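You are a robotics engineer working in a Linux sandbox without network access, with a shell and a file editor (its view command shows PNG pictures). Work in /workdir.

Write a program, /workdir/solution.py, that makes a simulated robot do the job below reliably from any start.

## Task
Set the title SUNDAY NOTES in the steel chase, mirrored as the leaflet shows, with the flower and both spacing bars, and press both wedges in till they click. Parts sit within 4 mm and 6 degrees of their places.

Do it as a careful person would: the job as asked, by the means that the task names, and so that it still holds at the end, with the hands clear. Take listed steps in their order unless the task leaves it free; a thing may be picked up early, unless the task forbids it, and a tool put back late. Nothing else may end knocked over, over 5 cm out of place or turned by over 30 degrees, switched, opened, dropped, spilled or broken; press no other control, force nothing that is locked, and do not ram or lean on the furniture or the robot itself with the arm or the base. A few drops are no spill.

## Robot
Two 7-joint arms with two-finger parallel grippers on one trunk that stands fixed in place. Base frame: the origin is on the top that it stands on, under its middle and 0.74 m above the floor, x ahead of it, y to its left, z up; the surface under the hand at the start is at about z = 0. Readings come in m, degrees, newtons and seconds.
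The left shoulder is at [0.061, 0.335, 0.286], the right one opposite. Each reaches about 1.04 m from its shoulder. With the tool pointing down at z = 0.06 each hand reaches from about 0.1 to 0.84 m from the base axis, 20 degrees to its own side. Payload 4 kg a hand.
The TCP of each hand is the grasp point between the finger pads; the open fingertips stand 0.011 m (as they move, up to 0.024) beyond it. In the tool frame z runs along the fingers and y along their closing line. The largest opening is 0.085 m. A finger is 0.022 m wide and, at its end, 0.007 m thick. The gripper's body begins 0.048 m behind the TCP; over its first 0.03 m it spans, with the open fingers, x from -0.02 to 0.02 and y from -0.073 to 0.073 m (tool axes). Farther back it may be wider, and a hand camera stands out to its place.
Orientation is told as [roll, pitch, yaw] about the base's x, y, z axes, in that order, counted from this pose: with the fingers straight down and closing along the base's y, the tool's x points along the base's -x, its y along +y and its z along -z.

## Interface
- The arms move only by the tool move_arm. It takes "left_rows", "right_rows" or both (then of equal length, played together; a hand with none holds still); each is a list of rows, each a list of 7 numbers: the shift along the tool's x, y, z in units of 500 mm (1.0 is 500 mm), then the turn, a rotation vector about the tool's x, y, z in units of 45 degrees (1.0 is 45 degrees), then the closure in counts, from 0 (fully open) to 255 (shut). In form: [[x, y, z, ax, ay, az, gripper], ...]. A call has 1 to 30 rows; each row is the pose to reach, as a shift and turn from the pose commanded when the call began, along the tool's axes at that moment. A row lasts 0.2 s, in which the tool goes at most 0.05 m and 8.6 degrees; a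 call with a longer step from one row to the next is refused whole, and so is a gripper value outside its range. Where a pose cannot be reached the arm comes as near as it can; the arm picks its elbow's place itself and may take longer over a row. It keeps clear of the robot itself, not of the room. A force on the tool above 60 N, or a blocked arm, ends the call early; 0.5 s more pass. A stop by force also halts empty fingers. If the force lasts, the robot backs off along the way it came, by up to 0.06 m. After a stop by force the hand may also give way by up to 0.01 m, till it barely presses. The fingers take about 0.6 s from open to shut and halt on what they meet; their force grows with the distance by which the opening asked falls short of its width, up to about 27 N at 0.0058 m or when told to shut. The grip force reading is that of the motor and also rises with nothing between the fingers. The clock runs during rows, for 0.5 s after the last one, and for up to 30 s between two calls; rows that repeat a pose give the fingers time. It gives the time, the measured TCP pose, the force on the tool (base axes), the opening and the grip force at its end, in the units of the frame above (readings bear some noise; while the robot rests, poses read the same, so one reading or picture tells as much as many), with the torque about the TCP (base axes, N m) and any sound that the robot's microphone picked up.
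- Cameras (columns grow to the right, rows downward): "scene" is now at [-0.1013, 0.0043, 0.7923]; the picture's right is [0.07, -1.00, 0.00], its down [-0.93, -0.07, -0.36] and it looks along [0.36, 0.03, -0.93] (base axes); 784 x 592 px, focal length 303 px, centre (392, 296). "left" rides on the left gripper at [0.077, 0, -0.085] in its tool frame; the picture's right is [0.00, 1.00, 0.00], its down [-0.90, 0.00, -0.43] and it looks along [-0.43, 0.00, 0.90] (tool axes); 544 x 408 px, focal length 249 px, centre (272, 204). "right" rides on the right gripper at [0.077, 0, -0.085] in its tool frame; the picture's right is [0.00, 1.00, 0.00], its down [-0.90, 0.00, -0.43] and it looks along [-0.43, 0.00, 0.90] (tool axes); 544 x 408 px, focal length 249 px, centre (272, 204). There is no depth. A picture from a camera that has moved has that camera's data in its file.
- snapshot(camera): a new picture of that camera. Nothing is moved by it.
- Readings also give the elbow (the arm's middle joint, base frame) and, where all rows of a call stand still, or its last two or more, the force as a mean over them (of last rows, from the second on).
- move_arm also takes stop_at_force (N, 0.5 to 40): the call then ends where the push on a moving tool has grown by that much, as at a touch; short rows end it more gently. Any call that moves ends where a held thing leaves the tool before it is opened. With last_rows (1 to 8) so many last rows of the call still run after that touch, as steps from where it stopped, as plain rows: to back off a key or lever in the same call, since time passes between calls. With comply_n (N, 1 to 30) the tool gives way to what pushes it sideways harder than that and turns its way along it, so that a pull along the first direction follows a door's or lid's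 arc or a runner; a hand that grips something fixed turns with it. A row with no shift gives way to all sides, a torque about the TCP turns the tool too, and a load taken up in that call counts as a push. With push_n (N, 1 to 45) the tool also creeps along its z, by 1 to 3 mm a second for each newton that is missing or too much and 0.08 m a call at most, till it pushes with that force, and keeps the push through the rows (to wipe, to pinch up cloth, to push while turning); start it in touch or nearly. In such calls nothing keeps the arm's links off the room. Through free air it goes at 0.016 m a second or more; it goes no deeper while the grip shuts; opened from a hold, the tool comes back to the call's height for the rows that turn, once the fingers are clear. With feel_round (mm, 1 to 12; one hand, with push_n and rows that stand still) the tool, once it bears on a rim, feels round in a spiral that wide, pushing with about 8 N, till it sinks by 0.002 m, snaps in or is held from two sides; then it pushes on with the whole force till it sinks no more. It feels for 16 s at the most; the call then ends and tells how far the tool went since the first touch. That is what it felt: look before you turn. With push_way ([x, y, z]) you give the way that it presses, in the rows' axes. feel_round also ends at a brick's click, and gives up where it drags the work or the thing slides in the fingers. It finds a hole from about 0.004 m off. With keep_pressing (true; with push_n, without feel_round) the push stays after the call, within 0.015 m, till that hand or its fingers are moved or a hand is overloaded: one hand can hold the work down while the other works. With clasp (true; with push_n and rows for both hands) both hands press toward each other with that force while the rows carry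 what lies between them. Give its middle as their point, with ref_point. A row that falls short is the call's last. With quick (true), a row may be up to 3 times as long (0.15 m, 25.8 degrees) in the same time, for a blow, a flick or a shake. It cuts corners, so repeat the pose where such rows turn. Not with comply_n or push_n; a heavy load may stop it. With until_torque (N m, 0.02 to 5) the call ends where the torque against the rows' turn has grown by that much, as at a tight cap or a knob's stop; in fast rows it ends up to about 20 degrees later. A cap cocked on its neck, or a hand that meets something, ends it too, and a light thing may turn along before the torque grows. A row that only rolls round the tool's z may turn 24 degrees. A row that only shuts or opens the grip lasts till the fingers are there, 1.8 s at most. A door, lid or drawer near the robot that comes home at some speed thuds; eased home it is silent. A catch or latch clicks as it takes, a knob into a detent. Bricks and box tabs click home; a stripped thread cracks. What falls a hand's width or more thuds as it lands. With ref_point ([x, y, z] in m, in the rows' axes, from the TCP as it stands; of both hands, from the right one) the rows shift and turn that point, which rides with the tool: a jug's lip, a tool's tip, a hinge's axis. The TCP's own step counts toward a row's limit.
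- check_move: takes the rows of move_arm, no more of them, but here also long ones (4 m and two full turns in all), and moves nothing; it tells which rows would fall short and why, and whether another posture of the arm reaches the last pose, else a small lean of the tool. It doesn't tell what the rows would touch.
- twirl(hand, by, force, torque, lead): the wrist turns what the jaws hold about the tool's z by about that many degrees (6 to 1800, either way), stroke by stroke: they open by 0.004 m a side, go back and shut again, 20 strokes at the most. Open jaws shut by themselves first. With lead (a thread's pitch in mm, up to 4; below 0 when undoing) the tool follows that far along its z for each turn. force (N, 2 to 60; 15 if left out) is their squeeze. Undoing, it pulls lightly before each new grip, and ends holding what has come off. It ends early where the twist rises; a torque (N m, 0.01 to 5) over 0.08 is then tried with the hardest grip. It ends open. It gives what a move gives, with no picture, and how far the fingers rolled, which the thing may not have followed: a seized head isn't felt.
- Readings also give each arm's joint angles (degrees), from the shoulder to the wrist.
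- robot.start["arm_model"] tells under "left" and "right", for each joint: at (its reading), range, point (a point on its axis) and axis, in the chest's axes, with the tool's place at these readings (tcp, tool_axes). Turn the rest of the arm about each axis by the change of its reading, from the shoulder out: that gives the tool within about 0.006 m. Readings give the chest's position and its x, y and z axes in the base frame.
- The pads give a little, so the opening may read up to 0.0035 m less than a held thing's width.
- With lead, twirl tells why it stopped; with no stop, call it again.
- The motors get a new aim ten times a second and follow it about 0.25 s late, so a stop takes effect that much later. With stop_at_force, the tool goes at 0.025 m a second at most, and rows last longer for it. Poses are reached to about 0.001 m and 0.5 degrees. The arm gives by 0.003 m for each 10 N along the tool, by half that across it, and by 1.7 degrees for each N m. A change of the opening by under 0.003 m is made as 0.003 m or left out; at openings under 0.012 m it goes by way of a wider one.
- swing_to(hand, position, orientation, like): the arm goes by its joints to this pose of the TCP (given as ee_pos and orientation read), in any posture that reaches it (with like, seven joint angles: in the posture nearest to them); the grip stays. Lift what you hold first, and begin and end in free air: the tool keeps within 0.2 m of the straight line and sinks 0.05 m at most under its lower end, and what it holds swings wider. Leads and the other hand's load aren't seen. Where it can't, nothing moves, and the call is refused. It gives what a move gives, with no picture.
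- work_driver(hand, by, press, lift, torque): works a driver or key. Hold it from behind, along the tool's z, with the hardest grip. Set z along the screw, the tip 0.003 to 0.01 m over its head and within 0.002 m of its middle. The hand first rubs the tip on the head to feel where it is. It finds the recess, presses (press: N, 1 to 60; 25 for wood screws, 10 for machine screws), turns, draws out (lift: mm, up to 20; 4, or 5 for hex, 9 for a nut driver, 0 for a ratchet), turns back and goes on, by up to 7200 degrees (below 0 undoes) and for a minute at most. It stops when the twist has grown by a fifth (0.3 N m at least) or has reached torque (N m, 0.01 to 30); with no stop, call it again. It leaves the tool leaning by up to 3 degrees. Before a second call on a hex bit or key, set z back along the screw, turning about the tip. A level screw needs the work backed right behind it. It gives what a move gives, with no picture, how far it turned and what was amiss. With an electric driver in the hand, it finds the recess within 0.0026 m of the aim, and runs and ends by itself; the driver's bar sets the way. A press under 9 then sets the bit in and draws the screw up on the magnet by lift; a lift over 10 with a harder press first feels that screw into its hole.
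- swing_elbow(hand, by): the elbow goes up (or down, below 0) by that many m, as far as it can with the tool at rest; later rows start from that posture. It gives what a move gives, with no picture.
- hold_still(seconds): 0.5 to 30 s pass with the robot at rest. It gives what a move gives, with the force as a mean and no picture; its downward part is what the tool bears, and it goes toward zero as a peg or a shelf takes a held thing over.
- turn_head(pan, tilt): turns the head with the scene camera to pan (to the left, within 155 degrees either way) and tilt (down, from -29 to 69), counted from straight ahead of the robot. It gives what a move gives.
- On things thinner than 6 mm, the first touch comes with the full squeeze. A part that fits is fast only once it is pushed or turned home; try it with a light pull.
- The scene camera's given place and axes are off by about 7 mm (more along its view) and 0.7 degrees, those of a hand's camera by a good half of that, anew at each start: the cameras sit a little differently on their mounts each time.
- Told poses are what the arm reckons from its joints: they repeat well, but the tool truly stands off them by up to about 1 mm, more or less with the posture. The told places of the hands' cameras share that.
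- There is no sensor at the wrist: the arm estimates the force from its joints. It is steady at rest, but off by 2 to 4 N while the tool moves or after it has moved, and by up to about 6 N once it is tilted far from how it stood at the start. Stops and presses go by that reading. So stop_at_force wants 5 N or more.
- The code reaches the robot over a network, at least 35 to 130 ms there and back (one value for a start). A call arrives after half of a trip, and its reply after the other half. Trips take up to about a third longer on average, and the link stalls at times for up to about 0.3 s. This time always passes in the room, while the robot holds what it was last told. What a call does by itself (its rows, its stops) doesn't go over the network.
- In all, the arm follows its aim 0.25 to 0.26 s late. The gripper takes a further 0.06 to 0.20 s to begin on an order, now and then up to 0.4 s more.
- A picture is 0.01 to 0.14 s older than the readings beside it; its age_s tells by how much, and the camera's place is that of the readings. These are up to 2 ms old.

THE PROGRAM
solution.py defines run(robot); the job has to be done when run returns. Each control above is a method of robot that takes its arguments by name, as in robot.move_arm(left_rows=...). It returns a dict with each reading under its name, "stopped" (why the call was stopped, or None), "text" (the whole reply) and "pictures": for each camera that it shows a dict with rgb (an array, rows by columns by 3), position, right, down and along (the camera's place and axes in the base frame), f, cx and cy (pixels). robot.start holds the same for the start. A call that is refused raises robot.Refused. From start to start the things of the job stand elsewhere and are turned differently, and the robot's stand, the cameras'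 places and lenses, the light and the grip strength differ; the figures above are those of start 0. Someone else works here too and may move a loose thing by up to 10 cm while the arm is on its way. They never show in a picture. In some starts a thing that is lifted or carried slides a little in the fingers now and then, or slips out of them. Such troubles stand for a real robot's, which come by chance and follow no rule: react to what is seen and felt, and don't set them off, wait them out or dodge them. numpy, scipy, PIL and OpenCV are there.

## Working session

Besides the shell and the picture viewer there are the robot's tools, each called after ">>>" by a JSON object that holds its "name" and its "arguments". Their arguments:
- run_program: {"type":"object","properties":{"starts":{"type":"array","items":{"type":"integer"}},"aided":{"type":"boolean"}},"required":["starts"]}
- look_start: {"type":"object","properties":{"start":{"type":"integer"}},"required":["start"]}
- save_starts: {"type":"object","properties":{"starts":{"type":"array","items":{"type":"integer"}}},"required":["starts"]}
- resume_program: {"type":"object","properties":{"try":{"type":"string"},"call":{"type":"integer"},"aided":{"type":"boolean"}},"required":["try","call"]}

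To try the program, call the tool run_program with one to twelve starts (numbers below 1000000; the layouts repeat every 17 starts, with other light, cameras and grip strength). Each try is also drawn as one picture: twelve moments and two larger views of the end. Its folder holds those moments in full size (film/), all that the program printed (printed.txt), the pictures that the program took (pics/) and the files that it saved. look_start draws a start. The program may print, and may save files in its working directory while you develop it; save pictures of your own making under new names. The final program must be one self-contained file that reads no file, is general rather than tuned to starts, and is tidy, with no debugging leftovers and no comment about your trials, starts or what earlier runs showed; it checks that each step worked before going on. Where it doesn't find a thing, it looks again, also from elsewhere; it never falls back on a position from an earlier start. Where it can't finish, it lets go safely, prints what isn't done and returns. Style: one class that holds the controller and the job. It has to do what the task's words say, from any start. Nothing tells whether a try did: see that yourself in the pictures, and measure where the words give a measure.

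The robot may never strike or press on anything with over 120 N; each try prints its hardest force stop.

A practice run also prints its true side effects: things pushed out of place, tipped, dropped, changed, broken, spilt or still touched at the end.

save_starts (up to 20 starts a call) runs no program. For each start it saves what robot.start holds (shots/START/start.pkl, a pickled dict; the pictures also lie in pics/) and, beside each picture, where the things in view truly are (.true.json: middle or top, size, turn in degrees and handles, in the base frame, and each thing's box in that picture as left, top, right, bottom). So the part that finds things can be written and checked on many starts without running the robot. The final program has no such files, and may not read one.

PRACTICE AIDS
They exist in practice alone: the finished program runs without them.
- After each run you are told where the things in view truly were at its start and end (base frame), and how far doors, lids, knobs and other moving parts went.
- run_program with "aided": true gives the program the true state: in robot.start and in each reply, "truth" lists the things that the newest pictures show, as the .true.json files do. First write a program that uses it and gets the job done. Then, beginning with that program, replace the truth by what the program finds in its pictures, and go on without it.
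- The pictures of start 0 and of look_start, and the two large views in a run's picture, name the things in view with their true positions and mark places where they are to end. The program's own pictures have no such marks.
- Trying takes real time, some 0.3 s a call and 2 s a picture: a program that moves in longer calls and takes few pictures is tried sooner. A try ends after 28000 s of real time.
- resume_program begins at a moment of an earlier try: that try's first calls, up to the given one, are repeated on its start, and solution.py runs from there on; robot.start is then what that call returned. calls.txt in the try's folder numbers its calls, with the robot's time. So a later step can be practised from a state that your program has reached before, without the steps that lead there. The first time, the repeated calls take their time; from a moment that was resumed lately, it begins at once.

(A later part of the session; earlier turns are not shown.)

```bash
cd /workdir; cat src/f_see.py src/g_hands.py
```

```text
    # ------------------------------------------------------------ looking

    def view(self, camera, picture=None):
        """A new picture, with the camera's true place, what of the robot hides it, and colours against the table's."""
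        if picture is None:
            self.call('snapshot', camera=camera)
            picture = self.state['pictures'][camera]
        view = make_view(picture)
        view.camera = camera
        self.lenses[camera] = {'f': view.f, 'centre': view.centre, 'size': view.size}
        if camera == 'scene':
            view.cover = [*self.trunk_boxes()[:-1], *self.arm_boxes('left'), *self.arm_boxes('right')]
        else:
            view.tool = view.pose @ inv(CAMERA_MOUNT)
            self.camera_offsets[camera].append(self.tool(camera)[:3, 3] - view.tool[:3, 3])
            view.tool[:3, 3] += np.mean(self.camera_offsets[camera], 0)
            if camera not in self.mounts:
                self.mounts[camera] = camera_mount(view)[0]
            view.pose = view.tool @ self.mounts[camera]
            opening = self.load[camera].width if self.load[camera] else self.state[camera + '_grip_width']
            view.cover = [*self.trunk_boxes(), *gripper_boxes(view.tool, opening)]
        if camera not in self.colours:
            self.colours[camera] = table_colour(view, *self.table_points())
        view.logs, view.tones = view.logs - self.colours[camera], {}
        return view

    def table_points(self, spacing=0.015):
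        """Points on the table and what may hide them; till the chase is found, points right before the robot."""
        if self.chase is None:
            return grid(np.arange(0, 0.55, spacing), np.arange(-0.3, 0.3, spacing), [0]), []
        axes = [np.arange(low + spacing, high, spacing) for low, high in zip(*TABLE)]
        return mapped(self.chase, grid(*axes, [0])), self.room_boxes()

    def scan(self, picture=None):
        """Finds the chase and the leaflet with the head's camera, which turns to either side if need be."""
        ahead, tilt = self.robot.start['head pan, tilt']
        for pan in (ahead, ahead + 30, ahead - 30):
            if abs(self.state['head pan, tilt'][0] - pan) > 1:
                self.call('turn_head', pan=pan, tilt=tilt)
            self.overview, picture = self.view('scene', picture), None
            chase = find_chase(self.overview)
            if chase is not None:
                leaflet, share = find_leaflet(self.overview, chase)
                self.chase = self.scene_chase = chase
                self.leaflet = leaflet if share > 0.3 or self.leaflet is None else self.leaflet
                return True
        return False

    def sight_chase(self, hand):
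        """Looks at the whole chase with a hand, whose own errors then go into its idea of where the chase is."""
        for distances in ((0.22, 0.26, 0.3), (0.28, 0.34), (0.2,)):
            view = self.look_at('chase', self.chase @ shift(z=RIM / 2), distances, [hand])
            found = view and find_chase(view)
            if found is not None and near(found, self.chase, 0.06, 10):
                self.chase = self.chases[hand] = self.fit_chase(view, found, 0.004)
                return view
        return None

    def fit_chase(self, view, pose, lengthwise, boxes=()):
        """The chase's pose in a view, near a given one; `lengthwise` tells how far it may stray along x."""
        sigma = np.array([lengthwise, 0.002, 0.0003, 0.002, 0.002, 0.02])
        pose, share = fit_edges([view], chase_edges, pose, sigma, (3, 3, 2, 2), [*self.part_boxes(), *boxes])
        if share < 0.3:
            raise RuntimeError('the chase does not show where it should')
        return frame(at=pose[:3, 3]) @ turn('z', yaw_of(pose))

    def notice(self, view):
        """Brings the list of loose parts up to date with a picture."""
        boxes = self.room_boxes()
        seated, old = self.seated_parts(), list(self.parts)
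        found = [new for new in find_parts(view, self.chase, boxes, seated)
                 if not any(new.kind == part.kind and apart(new.pose, part.pose)[0] < 0.01 for part in seated)]
        for new in sorted(found, key=lambda part: not part.sure):
            alike = [part for part in (old if new.sure else self.parts) if colour_of(part.kind) == colour_of(new.kind)]
            twin = min(alike, key=lambda part: distance_to(part, new), default=None)
            if twin is None or distance_to(twin, new) > (0.004 if new.sure and twin.sure
                                                        and twin.quality < ALL_ROUND else 0.022):
                self.parts.append(Record(**vars(new), looks=0, fails=0))
                continue
            old = [part for part in old if part is not twin]
            hard_to_tell = twin.kind == ('wedge' if abs(twin.pose[2, 2]) > 0.7 else 'bar')
            if twin.sure and hard_to_tell and 'merit' in vars(new):
                same = judged(view, twin.kind, twin.pose, boxes)
                new = same if same.fits and same.merit > new.merit - 0.35 else new
            if (new.sure, 1.25 * new.quality) >= (twin.sure, twin.quality):
                vars(twin).update(vars(new))
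        for part in old:
            poses = [shift(*step) @ part.pose for step in grid(*[(-0.012, 0.012)] * 2, [0])]
            if min(in_sight(view, part.kind, pose, boxes) for pose in poses) < 0.9:
                continue
            if view.f / norm(view.pose[:3, 3] - part.pose[:3, 3]) > LEAST_SCALE:
                same = judged(view, part.kind, part.pose, [*boxes, *boxes_of(seated), *self.rim_boxes()])
                if same.fits and part.kind != 'block':
                    part.pose, part.sure = same.pose, True
                else:
                    self.forget(part)
            elif part.sure and in_sight(view, part.kind, part.pose, [*boxes, *boxes_of([*found, *seated])]) > 0.9:
                self.forget(part)

    def knows(self, part):
        return any(part is known for known in self.parts)

    def forget(self, part):
        self.parts = [known for known in self.parts if known is not part]

    def look_at(self, kind, pose, distances=(0.17, 0.22), hands=HANDS):
        """Brings a hand's camera over a thing, as straight above it as may be. Returns the view, or None."""
        yaw, lean, slant, distance = grid(range(0, 360, 30), (0, 15, -15, 30, -30, 45, 60), (8, 22, 33), distances).T
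        sight = distance[:, None] * np.c_[-np.sin(np.radians(slant)), 0 * slant, np.cos(np.radians(slant))]
        tools = frame(at=pose[:3, 3]) @ turn('z', yaw) @ FINGERS_DOWN @ turn('y', lean) \
            @ frame(at=-CAMERA_MOUNT[:3, 3] - sight)
        costs = ((lean - slant) / 25) ** 2 + np.abs(lean) / 60 + 8 * distance + slant / 60
        choices = []
        for hand in hands:
            clear = self.hand_gap(hand, tools, shape_of(FULL_OPENING)) > 0.012
            fine = (index for index in np.argsort(costs) if clear[index] and len(self.free_postures(hand, tools[index]))
                    and self.would_show(hand, tools[index], kind, pose))
            choices += [(costs[index] + self.toil(hand, tools[index]), hand, index) for index in islice(fine, 30)]
        for _, hand, index in sorted(choices)[:10]:
            self.opening[hand] = FULL_OPENING
            if self.travel(hand, tools[index]):
                return self.view(hand)
        return None

    def would_show(self, hand, tool, kind, pose):
        """Whether a hand's camera would show all of a thing from a tool pose."""
        view = Record(pose=tool @ CAMERA_MOUNT, **self.lenses[hand], cover=gripper_boxes(tool, FULL_OPENING))
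        boxes = [*self.trunk_boxes(), *self.room_boxes()]
        return all(in_sight(view, kind, shift(*step) @ pose, boxes) > 0.9 for step in grid(*[(-0.008, 0.008)] * 2, [0]))

    def examine(self, part):
        """Takes a close look at a part, and more from other sides if it may not simply stand on the table."""
        part.looks += 1
        distances = ((0.17, 0.22), (0.2, 0.26), (0.15,))[part.looks % 3 - 1]
        view = self.look_at(part.kind, part.pose, distances) or self.look_at('block', part.pose)
        if view:
            self.notice(view)
            if self.knows(part) and (self.suspect(part) if part.sure else part.looks > 1):
                self.puzzle_out(part, view)

    def in_the_way(self, part):
        """Whether a loose part lies in or on the chase, or right beside it."""
        return gap(corners_of(part.kind, part.pose), 0, [(self.chase, (*OUTSIDE, 1), 0)]) < 0.008

    def suspect(self, part):
        """Whether one view is too little to go by for a part."""
        return part.quality < ALL_ROUND and (part.fails or self.in_the_way(part) or not face_up(part))

    def puzzle_out(self, part, view):
        """Finds a part's pose from views all round it, however it leans and whatever it lies on."""
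        hand, views, pivot = view.camera, [view], shift(*part.pose[:3, 3])
        start = inv(pivot) @ self.aim[hand]
        for azimuth in turn('z', yaw_of(start) + np.array([0, 120, 240])):
            for tool in pivot @ azimuth @ turn('x', [20, 12]) @ inv(azimuth) @ start:
                if self.would_show(hand, tool, 'block', part.pose) and self.sweep_to(hand, tool):
                    views.append(self.view(hand))
                    break
        known = [*self.seated_parts(), *(each for each in self.parts if each.sure and each is not part)]
        charts = [make_chart(view, self.chase, self.room_boxes(), known) for view in views]
        if len(charts) > 1:
            kind, pose = tumbled(charts, part.kind if part.kind in RESTING_SIDES else 'block', part.pose[:3, 3],
                                 [*boxes_of(known), *self.rim_boxes()])
            if pose is not None:
                vars(part).update(kind=kind, pose=pose, sure=True, quality=ALL_ROUND)

    def survey(self):
        """Looks over the table with the head, both arms being out of the way."""
        for hand in HANDS:
            self.park(hand)
        view = self.view('scene')
        view.pose = self.chase @ inv(self.scene_chase) @ view.pose
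        self.notice(view)
        return view

    def comb(self):
        """Looks over the whole table with the hands' cameras, one place at a time, the least seen first."""
        places = mapped(self.chase, grid(np.arange(-0.6, 0.61, 0.15), np.arange(-0.28, 0.36, 0.12), [0.01]))
        while len(places):
            hidden = ~visible(self.overview, places, self.room_boxes())
            place = places[(norm(places - self.chase[:3, 3], axis=1) - 0.3 * hidden).argmin()]
            view = self.look_at('block', shift(*place), (0.26, 0.3))
            left = norm(places - place, axis=1) > 0.01
            if view:
                self.notice(view)
                left &= np.array([in_sight(view, 'bar', shift(*spot)) < 1 for spot in places])
                yield
            places = places[left]

    # ------------------------------------------------------------ choosing grasps

    def toil(self, hand, tool):
        """How much work it is to bring the tool to a pose; infinite where the arm cannot get there."""
        joints = self.free_postures(hand, tool)
        work = effort(self.joints(hand), joints) / 2 + strain(self.arms[hand], joints)
        return work.min(initial=np.inf) + 0.4 * (other(hand) in self.busy)

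    def holds(self, part, pose, grasps):
        """The grasps with which a hand can take a part that lies at a pose, the best first."""
        pose = grounded(part.kind, pose)
        poses = twins(part.kind, pose) if pose[2, 2] > 0.7 else [pose]
        choices = []
        for pose, grasp, hand in product(poses, grasps, HANDS):
            tool = pose @ grasp.pose
            toil = self.toil(hand, tool)
            if toil == np.inf or not len(self.free_postures(hand, tool @ HOVER)):
                continue
            way = np.array([tool, tool @ shift(z=-0.015), tool @ HOVER])
            spare = next((spare for spare in (0.016, 0.008)
                          if self.hand_gap(hand, way, shape_of(grasp.width + spare), part).min() > 0.0002), None)
            standoff = spare and next((step for step in STANDOFFS if len(self.free_postures(hand, tool @ step))
                                       and self.hand_gap(hand, tool @ step, shape_of(0.05)) > 0.008), None)
            tries = sum(near(tool, aim, 0.015, 20) + near(tool, aim, 0.03, 360) for used, aim in self.failed
                        if used == hand)
            if standoff is not None and tries < 4:
                shut = shape_of(grasp.width - 0.002)
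                pinches = gap(mapped(tool, shut.centres), shut.radii, self.part_boxes(part)) < 0
                choices.append(Record(hand=hand, pose=pose, grasp=grasp, opening=grasp.width + spare, standoff=standoff,
                                      load=Record(kind=part.kind, width=grasp.width, pose=squared(inv(grasp.pose))),
                                      cost=grasp.cost + toil + (spare < 0.01) + tries / 2 + 2 * pinches))
        return sorted(choices, key=lambda hold: hold.cost)

    def can_put(self, hand, part, width, tools):
        """Whether a hand reaches some poses and has room there to let go of a part."""
        return all(len(self.free_postures(hand, tool)) for tool in (tools[0], tools[-1])) \
            and self.hand_gap(hand, np.array(tools), shape_of(width + 0.004), part).min() > 0

    def setting_holds(self, part, pose):
        """The holds with which a part can go straight into the next slot of its kind."""
        kind, slot = next((entry for entry in SLOTS[self.seated:] if entry[0] == part.kind), SLOTS[0])
        way = self.chase @ slot @ way_in(kind)[[0, -1]]
        choices = [hold for hold in self.holds(part, pose, setting_grasps(kind, slot)) if hold.hand in self.chases
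                   and self.can_put(hold.hand, part, hold.grasp.width, way @ hold.grasp.pose)]
        for hold in choices:
            hold.targets, hold.purpose = [way @ hold.grasp.pose], 'set'
            hold.cost += self.toil(hold.hand, hold.targets[0][0]) / 2
        return sorted(choices, key=lambda hold: hold.cost)

    def shifting_holds(self, part, pose, roll, wanted=lambda pose: True):
        """The holds with which a part can be moved, or rolled by a quarter turn, to wanted poses on free spots."""
        spots = self.free_spots(part.kind, part)
        grasps = (rolling_grasps if roll else moving_grasps)(part.kind, pose)
        for hold in self.holds(part, pose, grasps)[:24]:
            hold.rest, hold.purpose = hold.grasp.box @ turn('y', -90 * roll), 'roll' if roll else 'move'
            places = self.places_for(hold.hand, hold.load, hold.rest, hold.pose @ hold.grasp.pose, spots, part)
            places = (place for place in places if not near(place, pose, 0.04, 25) and wanted(place))
            hold.spots = list(islice(places, 3))
            hold.targets = [[shift(z=0.025) @ tool, tool] for tool in (spot @ hold.grasp.pose for spot in hold.spots)]
            if hold.spots:
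                yield hold

    def turning_holds(self, part, pose, wanted=lambda pose: True):
        """The holds with which a part that is not face up gets a quarter turn; a bar is tipped over where it lies."""
        if part.kind != 'bar':
            yield from self.shifting_holds(part, pose, True, wanted)
            return
        for hold in self.holds(part, pose, tipping_grasps(pose)):
            tool, hold.purpose = hold.pose @ hold.grasp.tipped, 'tip'
            hold.targets = [[shift(z=0.025) @ tool, shift(z=0.01) @ tool]]
            if self.can_put(hold.hand, part, hold.grasp.width + 0.004, hold.targets[0]):
                yield hold

    def dragging_holds(self, part):
        """The holds with which a part that no fingers fit around can be dragged to where it has more room."""
        boxes = [*self.part_boxes(part), *self.rim_boxes(), *self.trunk_boxes(0.04), *self.room_boxes()]
        headings = turn('z', yaw_of(part.pose) + np.arange(0, 360, 15))
        ways = mapped(headings, [(0.02, 0, 0), (0.04, 0, 0)]).reshape(-1, 3)
        sections = corners_of(part.kind, part.pose).reshape(-1, 4, 3)
        rooms = gap(sections + np.linspace(0, ways, 9)[..., None, None, :], 0, boxes)
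        gains = (rooms[-1] - rooms[0]).mean(1) * (rooms.min((0, 2)) > min(rooms[0].min(), 0.002) - 0.001)
        for hold in self.holds(part, part.pose, dragging_grasps(part.kind, part.pose)) if gains.max() > 0.005 else ():
            hold.way, hold.purpose = ways[gains.argmax()], 'drag'
            yield hold

    def free_spots(self, kind, skip=None):
        """Poses on the table or on a board with room for a part and a hand around them, and how awkward each is."""
        size = HALF_SIZES[kind] * (1, 1, 0) if kind == 'bar' else np.array([0.017, 0.017, 0])
        choices = grid(np.arange(-0.42, 0.43, 0.035), np.arange(-0.245, 0.18, 0.035), [0], np.arange(0, 360, 30))
        spots = self.chase @ frame(at=choices[:, :3]) @ turn('z', choices[:, 3])
        points = mapped(spots, grid(np.linspace(-1, 1, 5), (-1, 0, 1), [0]) * (size + (0.012, 0.012, 0)))
        blue = sample(tone(self.overview, 'blue'), project(self.overview, points))
        table, board = (np.abs(blue) < 0.13).mean(1), ((blue > 0.2) & (blue < 0.6)).mean(1)
        spots[:, 2, 3] += BOARD * (board > table)
        boxes = [*self.part_boxes(skip), *self.rim_boxes(), (self.chase, (*POCKET, RIM), 0)]
        tall = gap(points, 0, [*self.trunk_boxes(), *self.room_boxes()])
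        room = np.minimum(gap(points, 0, boxes), tall - 0.05)
        reach = np.array([norm(spots[:, :2, 3] - arm.points[1, :2], axis=1) for arm in self.arms.values()])
        awkward = np.maximum(0, np.abs(reach - 0.47) - 0.1)
        costs = norm(choices[:, :2], axis=1) + 4 * awkward.min(0) + awkward.max(0) - 4 * np.minimum(room, 0.04) \
            - 2 * np.minimum(tall, 0.15) + 0.05 * board
        fine = visible(self.overview, points).all(1) & (np.minimum(table, board) < 0.1) & (room > 0.012)
        return Record(poses=spots[fine], costs=costs[fine])

    def places_for(self, hand, load, rest, start, spots, skip=None):
        """Poses on free spots, with the part's frame `rest` level, at which a hand can leave its load."""
        poses = spots.poses @ shift(z=np.abs(rest[:3, 2]) @ HALF_SIZES[load.kind]) @ inv(rest)
        tools = poses @ inv(load.pose)
        wrists = norm(tools[:, :3, 3] - WRIST_LENGTH * tools[:, :3, 2] - self.arms[hand].points[1], axis=1)
        distances, angles = apart(start, tools)
        costs = spots.costs + distances / 3 + angles / 600 + 3 * np.maximum(0, np.abs(wrists - 0.52) - 0.12)
        fine = (poses[index] for index in np.argsort(costs)[:300] if self.can_put(
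            hand, skip, load.width + 0.012, [shift(z=0.025) @ tools[index], tools[index] @ HOVER, tools[index]]))
        return islice(fine, 30)

    def leads_on(self, part, hold, joints):
        """Whether a tool path leads from a grasp, made in a given posture, to one of the hold's targets."""
        tool, shape = hold.pose @ hold.grasp.pose, shape_of(0, hold.load)
        return any(any(self.routes(hold.hand, joints, [tool, *target], shape, part)) for target in hold.targets)

    def handy(self, part, pose):
        """Whether a part that lay at a pose could be set, or else rolled, from there without lifting it high."""
        if pose[2, 2] > 0.7 and part.kind == 'block':
            return True
        holds = self.setting_holds(part, pose) if pose[2, 2] > 0.7 else self.turning_holds(part, pose)
        for hold in islice(holds, 3):
            joints = self.free_postures(hold.hand, hold.pose @ hold.grasp.pose)
            if self.leads_on(part, hold, joints[strain(self.arms[hold.hand], joints).argmin()]):
                return True
        return False

    # ------------------------------------------------------------ taking and putting down

    def approach(self, part, holds, low):
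        """Brings a hand near a part for the first of some holds to which there is a way, and returns that hold.

        If the part is to stay low, the arm takes a posture from which it can carry it along a tool path.
        """
        for hold in islice(holds, 8):
            tool, self.opening[hold.hand] = hold.pose @ hold.grasp.pose, hold.opening
            suits = partial(self.leads_on, part, hold) if low else None
            if self.travel(hold.hand, tool @ hold.standoff, [tool @ HOVER, tool], suits):
                return hold
        return None

    def take(self, part, hold):
        """Measures a part in two pictures, grips it and lifts it. Tells if it lay as planned for."""
        hand, kind, grasp = hold.hand, part.kind, hold.grasp
        views, before = [self.view(hand)], part.pose
        self.failed.append((hand, hold.pose @ grasp.pose))
        self.notice(views[0])
        pose = min(twins(kind, part.pose), key=lambda twin: apart(hold.pose, twin)[1])
        if part.kind != kind or not self.knows(part) or apart(hold.pose, pose)[1] > 15:
            return False
        boxes = [*self.part_boxes(part), *self.rim_boxes()]
        starts = grid(*[(0, -0.003, 0.003)] * 2, [0]) if part.pose is before else [(0, 0, 0)]
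        pose = fit_part(views, kind, pose, looseness(pose, 0.002, 0.05), boxes, starts)[0]
        self.go(hand, [levelled(kind, pose) @ grasp.pose @ HOVER])
        views.append(self.view(hand))
        pose = fit_part(views, kind, pose, looseness(pose, 0.004, 0.15), boxes)[0]
        pose, share = fit_part(views, kind, levelled(kind, pose), looseness(pose, 0.004, 1e-4), boxes)
        part.sure, part.quality = False, 0
        if share < 0.5:
            part.fails, part.looks = part.fails + 1, 0
            return False
        part.pose = pose = grounded(kind, pose, -0.001)
        tool = pose @ grasp.pose
        self.go(hand, [tool @ shift(z=-0.03)])
        self.go(hand, [tool], step=0.005, stop_at_force=12)
        self.set_opening(hand, 0)
        self.load[hand] = Record(kind=kind, width=grasp.width, pose=squared(inv(self.tool(hand)) @ pose))
        self.forget(part)
        if kind == 'block' and 0.016 < self.state[hand + '_grip_width'] < 0.034:
            self.load[hand].width = self.state[hand + '_grip_width']
        if kind == 'bar' and abs(abs(self.state[hand + '_grip_width'] - grasp.width) - 0.004) < 0.001:
            part = self.let_go(hand, 0.012)
            part.pose, part.sure = max(part.pose @ turn('x', [90, -90]), key=lambda pose: pose[2, 2]), True
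            return False
        self.check_grip(hand)
        self.go(hand, [shift(z=0.015) @ self.aim[hand]], step=0.008)
        self.check_grip(hand)
        self.failed.pop()
        return True

    def holding(self, hand):
        """Whether the opening agrees with the load's width."""
        return -0.0055 < self.state[hand + '_grip_width'] - self.load[hand].width < 0.0045

    def check_grip(self, hand):
        if not self.holding(hand):
            raise RuntimeError(f'the {self.load[hand].kind} is not in the {hand} hand')

    def let_go(self, hand, spare):
        """Opens the fingers and draws them back. The part counts as a loose one that lies where it was left."""
        load, self.load[hand] = self.load[hand], None
        part = loose(load.kind, self.tool(hand) @ load.pose)
        self.parts.append(part)
        self.set_opening(hand, load.width + spare)
        self.move(hand, [self.aim[hand] @ shift(z=-0.02)], step=0.01)
        return part

    def tip_over(self, hand, tool):
        """Stands a bar on one of its lower edges, leaning so far that it falls flat once the fingers are gone."""
        if not self.travel(hand, shift(z=0.025) @ tool, [shift(z=0.01) @ tool]):
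            raise RuntimeError('no way to tip the bar over')
        self.check_grip(hand)
        self.move(hand, [shift(z=-0.001) @ tool], step=0.002, stop_at_force=6)
        part = self.let_go(hand, 0.005)
        part.pose = resting('bar', turn('z', yaw_of(part.pose)), part.pose[:3, 3])
        self.move(hand, [shift(z=0.04) @ self.aim[hand]])

    def drag(self, part, hold):
        """Drags a part along under the shut fingers; where it ends is to be seen anew."""
        self.go(hold.hand, [hold.pose @ hold.grasp.pose @ HOVER])
        self.press(hold.hand, hold.pose @ hold.grasp.top, 8, hold.way)
        vars(part).update(vars(loose(part.kind, shift(*hold.way) @ part.pose)), fails=part.fails + 1)

    def put_aside(self, hand, rest, planned=()):
        """Puts the load down with its frame `rest` level, at one of some planned poses or else on any free spot."""
        load = self.load[hand]
        poses = [*planned, *islice(self.places_for(hand, load, rest, self.aim[hand], self.free_spots(load.kind)), 8)]
        for go_to, pose in product((self.sweep_to, self.swing_over), poses):
            tool = pose @ inv(load.pose)
            if self.can_put(hand, None, load.width + 0.012, [tool]) and go_to(hand, shift(z=0.025) @ tool, [tool]):
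                self.check_grip(hand)
                self.move(hand, [shift(z=0.008) @ tool], step=0.005, stop_at_force=12)
                self.move(hand, [shift(z=-0.001) @ tool], step=0.002, stop_at_force=8)
                self.check_grip(hand)
                if self.tool(hand)[2, 3] - tool[2, 3] > 0.012:
                    self.parts.append(loose('block', pose))
                    raise RuntimeError(f'something lies under the {load.kind}')
                part = self.let_go(hand, 0.016)
                part.pose, part.sure = pose, load.kind != 'block'
                return
        raise RuntimeError(f'no room to put the {load.kind} down')
```

```bash
cd /workdir; cat src/h_job.py src/z_run.py
```

```text
    # ------------------------------------------------------------ setting

    def seated_parts(self):
        return [Record(kind=kind, pose=self.chase @ slot) for kind, slot in SLOTS[:self.seated]]

    def measure_load(self, hand, view):
        """Finds how the part lies in the fingers now."""
        load = self.load[hand]
        pose, grip = view.tool @ load.pose, shift(*(inv(load.pose) @ shift(z=0.018))[:3, 3])
        if load.kind == 'bar':
            sigma, starts = np.array([0.0005, 0.0007, 0.0003, 0.005, 0.02, 0.005]), [(0, 0, 0)]
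        else:
            sigma = np.array([0.003, 0.0007, 0.001, 0.01, 0.1, 0.01])
            starts = grid((0, -0.003, 0.003), [0], (0, -0.004)) @ pose[:3, :3].T
        pose, share = fit_part([view], load.kind, pose, sigma, (), starts, grip)
        flipped = pose @ turn('x', 180)
        if load.kind == 'wedge' and fit_part([view], 'wedge', flipped, sigma, (), starts)[1] > share + 0.1:
            load.pose = inv(view.tool) @ flipped
            raise RuntimeError('the wedge is upside down')
        if share < 0.45:
            raise RuntimeError(f'the {load.kind} has shifted in the hand')
        load.pose = inv(view.tool) @ pose

    def guide(self, hand, poses, slack=0.003):
        """Moves the load gently through some poses; it may meet something only that near to one of them."""
        for tool in poses @ inv(self.load[hand].pose):
            stopped = self.move(hand, [tool], step=0.003, stop_at_force=15)
            self.check_grip(hand)
            if stopped and apart(tool, self.tool(hand))[0] > slack:
                raise RuntimeError(stopped)

    def feel(self, hand, seat, goal):
        """Moves the load towards a pose in a slot's frame till it meets something, and returns its pose there."""
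        load = self.load[hand]
        stopped = self.move(hand, [seat @ goal @ inv(load.pose)], step=0.001, stop_at_force=8)
        pose = inv(seat) @ self.tool(hand) @ load.pose
        self.check_grip(hand)
        if not (stopped or apart(pose, goal)[0] > 0.0015) or apart(pose, goal)[0] > 0.008:
            raise RuntimeError(f'the {load.kind} does not touch where it should')
        return pose

    def lay_bar(self, hand, seat):
        """Lines a bar up against the letters, lowers its free end, feels for the rim with it and lowers the other."""
        self.guide(hand, seat @ np.array([slanted(-4, -8, 26, 26), slanted(-4, -8, 16, 16), slanted(-4, -2, 16, 16)]))
        touch = self.feel(hand, seat, slanted(-4, 3.5, 16, 16) @ turn('z', 0.5))
        if touch[2, 3] > 0.018:
            raise RuntimeError('the bar rests on something')
        seat = seat @ shift(y=touch[1, 3] - 0.0006) @ turn('z', yaw_of(touch))
        self.guide(hand, seat @ np.array([slanted(-4, 0, 16, 16), slanted(-4, 0, 16, 0), slanted(-2, 0, 15, 0)]))
        touch = self.feel(hand, seat, slanted(6, 0, 15, 0))
        self.guide(hand, seat @ shift(x=touch[0, 3] - 0.0005) @ way_in('bar')[-1:])

    def set_part(self, hand):
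        """Carries the load into the next slot, and checks that it sits there."""
        kind, slot = SLOTS[self.seated]
        load, way = self.load[hand], way_in(kind)
        tools = self.chase @ slot @ way @ inv(load.pose)
        if not self.travel(hand, tools[0], tools[-1:]):
            raise RuntimeError(f'no way to the slot of the {kind}')
        self.check_grip(hand)
        view = self.view(hand)
        self.measure_load(hand, view)
        self.chase = self.fit_chase(view, self.chases[hand], 0.0002, [(view.tool @ load.pose, HALF_SIZES[kind], 0.001)])
        seat = self.chase @ slot
        if kind == 'bar':
            self.lay_bar(hand, seat)
        else:
            self.guide(hand, seat @ way[1:], 0.009 if kind == 'wedge' else 0.003)
        part = self.let_go(hand, 0.005)
        if kind == 'wedge':
            return self.drive_in(hand, part)
        self.move(hand, [shift(z=0.025) @ self.aim[hand]])
        if not self.sits(self.view(hand), self.seated):
            raise RuntimeError(f'the {kind} does not sit in its place')
        return self.count_in(part)

    def drive_in(self, hand, wedge):
        """Presses the wedge that stands in the next slot, harder each time, till it has clicked."""
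        for force in (20, 28, 36):
            self.press(hand, self.chase @ SLOTS[self.seated][1] @ shift(z=HALF_SIZES['wedge'][2]), force)
            if self.clicked:
                self.move(hand, [shift(z=0.025) @ self.aim[hand]])
                return self.count_in(wedge)
        raise RuntimeError('the wedge does not click')

    def count_in(self, part):
        """Notes that a part sits in the next slot. The work is to be inspected before and after each bar."""
        self.forget(part)
        self.in_doubt |= any(kind == 'bar' for kind, _ in SLOTS[self.seated:self.seated + 2])
        self.seated, self.detours, self.clicked = self.seated + 1, 0, False

    def press(self, hand, spot, force, way=(0, 0, 0)):
        """Presses down on a spot with the lowest edge of the shut fingers, along a way if given, and lifts them."""
        rot = self.aim[hand][:3, :3]
        tool = frame(rot, spot[:3, 3]) @ shift(0.009 * np.clip(rot[2, 0] / 0.08, -1, 1), 0, -tip_reach(0.012))
        self.go(hand, [shift(z=0.015) @ tool])
        self.set_opening(hand, 0)
        self.move(hand, [shift(z=-0.002) @ tool], step=0.002, stop_at_force=8)
        start, end = self.aim[hand], shift(*way) @ self.aim[hand]
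        poses = [*[start] * 3, *between(start, end, 3 + int(norm(way) / 0.005))]
        self.call('move_arm', **self.rows(hand, poses), push_n=force, push_way=(-rot[2]).tolist())
        self.call('move_arm', **self.rows(hand, between(start, shift(z=0.035) @ start, 7)))
        self.aim[hand] = self.tool(hand)

    def sits(self, view, index):
        """Whether a view shows a part in its slot. A block may stand a little out of its row: the bar lines it up."""
        kind, seat = SLOTS[index][0], self.chase @ SLOTS[index][1]
        others = [part for place, part in enumerate(self.seated_parts()) if place != index]
        boxes = [*boxes_of(others), *self.rim_boxes()]
        if kind not in OUTLINES:
            inset = HALF_SIZES[kind] - (0.003, 0.003, 0)
            top = mapped(seat, inset * grid(*[np.linspace(-1, 1, 20)] * 2, [1]))
            coloured = sample(tone(view, colour_of(kind)), project(view, top[visible(view, top, boxes)])) > 0.5
            return coloured.sum() > 0.9 * len(coloured)
        starts = [(0, 0, 0), -0.004 * seat[:3, 1]]
        pose, share = fit_part([view], kind, seat, looseness(seat, 0.002, 0.03), boxes, starts)
        out = np.clip(offset(seat, pose)[1], -0.0025, 0)
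        return share > 0.45 and near(seat @ shift(y=out), pose, 0.0035, 5) and sign_match(view, kind, pose) > 0.5

    def inspect(self):
        """Looks over the chase. While no wedge is in, setting begins anew at a part that is not in its place."""
        self.in_doubt, self.astray = False, [index for index in range(self.seated) if SLOTS[index][0] != 'wedge']
        for distances in ((0.18, 0.22), (0.15,), (0.25,)):
            view = self.astray and self.look_at('bar', self.chase @ shift(z=RIM), distances, list(self.chases))
            if view:
                self.chase = self.fit_chase(view, self.chase, 0.002)
                self.astray = [index for index in self.astray if not self.sits(view, index)]
                for kind, slot in SLOTS[self.seated:self.seated + 1]:
                    if kind == 'wedge' and self.sits(view, self.seated):
                        self.parts.append(Record(**{**vars(loose(kind, self.chase @ slot)), 'sure': True}))
        first = next((index for index in self.astray if self.redone.count(index) < 2), None)
        if first is not None and SLOTS[self.seated - 1][0] != 'wedge':
            self.parts += [loose(part.kind, part.pose) for part in reversed(self.seated_parts()[first:])]
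            self.seated, self.astray, self.redone = first, [], [*self.redone, first]

    # ------------------------------------------------------------ the job

    def choose(self, kind):
        """A loose part of a kind, or a block that lies so that its sign does not show."""
        for _ in chain([None], self.searches()):
            while True:
                sure = [part for part in self.parts if part.sure and part.kind == kind]
                vague = [part for part in self.parts if not part.sure and part.looks < 3
                         and colour_of(part.kind) == colour_of(kind)]
                sure.sort(key=lambda part: (part.fails, not face_up(part), apart(self.chase, part.pose)[0]))
                if sure and not (sure[0].fails and vague):
                    return sure[0]
                if not vague:
                    break
                here = next((self.aim[hand] for hand in self.busy), self.chase)
                self.examine(min(vague, key=lambda part: (part.looks, part.kind != kind, apart(here, part.pose)[0])))
            for part in self.parts:
                if part.sure and part.kind == 'block' and kind in OUTLINES:
                    return part
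        self.mishaps += MOST_MISHAPS // 2
        raise RuntimeError(f'the {kind} is nowhere to be seen')

    def searches(self):
        """Ever wider searches for parts, one look at a time."""
        yield self.survey()
        yield from self.comb()

    def options(self, part, due):
        """Lists of holds for a part, the best first, each with whether the part is to stay low on its way.

        A part that is due is set, and one that is not face up is rolled; else it goes to a handier spot first.
        """
        verdicts = {}

        def handy(pose):
            key = tuple(np.round(pose[:3], 3).ravel() + 0.0)
            if key not in verdicts:
                verdicts[key] = self.handy(part, pose)
            return verdicts[key]

        def onward():
            if face_up(part):
                return self.setting_holds(part, part.pose) if due else []
            return self.turning_holds(part, part.pose, handy)

        yield onward(), True
        if self.detours < 2 or not due:
            yield self.shifting_holds(part, part.pose, False, handy), True
        yield onward(), False
        yield self.shifting_holds(part, part.pose, False, handy), False
        if not face_up(part):
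            yield self.turning_holds(part, part.pose), False
        yield self.shifting_holds(part, part.pose, False), False
        if part.fails < 6:
            yield self.dragging_holds(part), False

    def advance(self):
        """Does the next thing that has to be done: clears the chase, or brings the next part nearer to its slot."""
        kind, slot = SLOTS[self.seated]
        strays = [part for part in self.parts if self.in_the_way(part) and (part.sure or part.looks < 3)]
        if self.in_doubt and not strays:
            return self.inspect()
        part = min(strays, key=lambda stray: (stray.fails, stray.kind == kind)) if strays else self.choose(kind)
        if not part.sure or (self.suspect(part) and part.looks < 2):
            return self.examine(part)
        placed = part.kind == kind and any(near(self.chase @ slot, twin, 0.003, 4) for twin in twins(kind, part.pose))
        if placed and kind != 'wedge':
            return self.count_in(part)
        for holds, low in self.options(part, part.kind == kind and len(strays) < 2):
            hold = self.approach(part, holds, low)
            if hold:
                break
        else:
            vars(part).update(vars(loose(part.kind, part.pose)), fails=part.fails + 1)
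            self.failed.clear()
            raise RuntimeError(f'no hand can take the {part.kind}')
        if placed and hold.purpose == 'set':
            return self.drive_in(hold.hand, part)
        if hold.purpose == 'drag':
            return self.drag(part, hold)
        if not self.take(part, hold):
            return None
        if hold.purpose == 'set':
            return self.set_part(hold.hand)
        if hold.purpose == 'tip':
            return self.tip_over(hold.hand, part.pose @ hold.grasp.tipped)
        self.detours += not strays and hold.purpose == 'move'
        self.in_doubt |= bool(strays and self.seated)
        return self.put_aside(hold.hand, hold.rest, hold.spots)

    def recover(self):
        """After a mishap: gets the hand clear and empty, and notes where a lost part may lie."""
        for hand in self.busy:
            load = self.load[hand]
            self.in_doubt |= bool(norm((self.aim[hand] - self.chase)[:2, 3]) < 0.15)
            if load and not self.holding(hand):
                pose = resting(load.kind, np.eye(4), (self.aim[hand] @ load.pose)[:3, 3])
                self.parts.append(loose(load.kind, pose))
                self.load[hand] = None
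                self.set_opening(hand, max(load.width, self.state[hand + '_grip_width']) + 0.008)
            self.move(hand, [raised(self.aim[hand], self.shape(hand))], step=0.015)
            if self.load[hand]:
                self.put_aside(hand, upright_frames(self.aim[hand] @ load.pose)[0])

    def get_bearings(self):
        """Finds the chase and the leaflet, calibrates the cameras and looks over the table."""
        pictures = self.robot.start['pictures']
        if not self.scan(pictures['scene']):
            for hand in HANDS:
                self.move(hand, [shift(-0.1, -0.1 * self.arms[hand].side, 0.05) @ self.aim[hand]], stop_at_force=15)
                self.resting[hand] = self.joints(hand)
            if not self.scan():
                raise RuntimeError('the chase is nowhere to be seen')
        for hand in HANDS:
            self.view(hand, pictures[hand])
        for hand in HANDS:
            self.park(hand)
        self.scan()
        hands = sorted(HANDS, key=lambda hand: -self.toil(hand, self.chase @ shift(z=0.1) @ FINGERS_DOWN))
        views = [view for view in map(self.sight_chase, hands) if view]
        if not views:
            raise RuntimeError('neither hand finds the chase')
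        correction = self.chase @ inv(self.scene_chase)
        self.leaflet, self.overview.pose = correction @ self.leaflet, correction @ self.overview.pose
        for view in (self.overview, *views):
            self.notice(view)

    def attempt(self, step, *arguments):
        """Runs a step and tells if it went well."""
        try:
            step(*arguments)
            return True
        except (RuntimeError, ValueError, IndexError, cv2.error, self.robot.Refused) as trouble:
            print('Trouble:', trouble)
            self.mishaps += 1
            return False

    def wind_up(self, hand):
        """Leaves an arm empty and clear of the work."""
        if self.load[hand]:
            self.move(hand, [shift(z=-self.aim[hand][2, 3]) @ self.aim[hand]], step=0.005, stop_at_force=8)
            self.let_go(hand, 0.016)
        if self.chase is not None and not self.attempt(self.park, hand):
            self.move(hand, [raised(self.aim[hand], self.shape(hand), 0.12)], stop_at_force=15)

    def work(self):
        """Does the job, parks both arms and prints what has come of it."""
        if self.attempt(self.get_bearings):
            for _ in range(MOST_STEPS):
                if self.seated < len(SLOTS) and self.mishaps < MOST_MISHAPS and not self.attempt(self.advance):
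                    while not self.attempt(self.recover) and self.mishaps < MOST_MISHAPS:
                        continue
            if not any(self.load.values()):
                self.attempt(self.inspect)
        for hand in sorted(HANDS, key=lambda hand: not self.load[hand]):
            self.attempt(self.wind_up, hand)
        undone = [NAMES.get(kind, kind) for index, (kind, _) in enumerate(SLOTS)
                  if index >= self.seated or index in self.astray]
        print('Not set: ' + ', '.join(undone) if undone else 'The title is set, and both wedges have clicked.')


def run(robot):
    Typesetter(robot).work()
```

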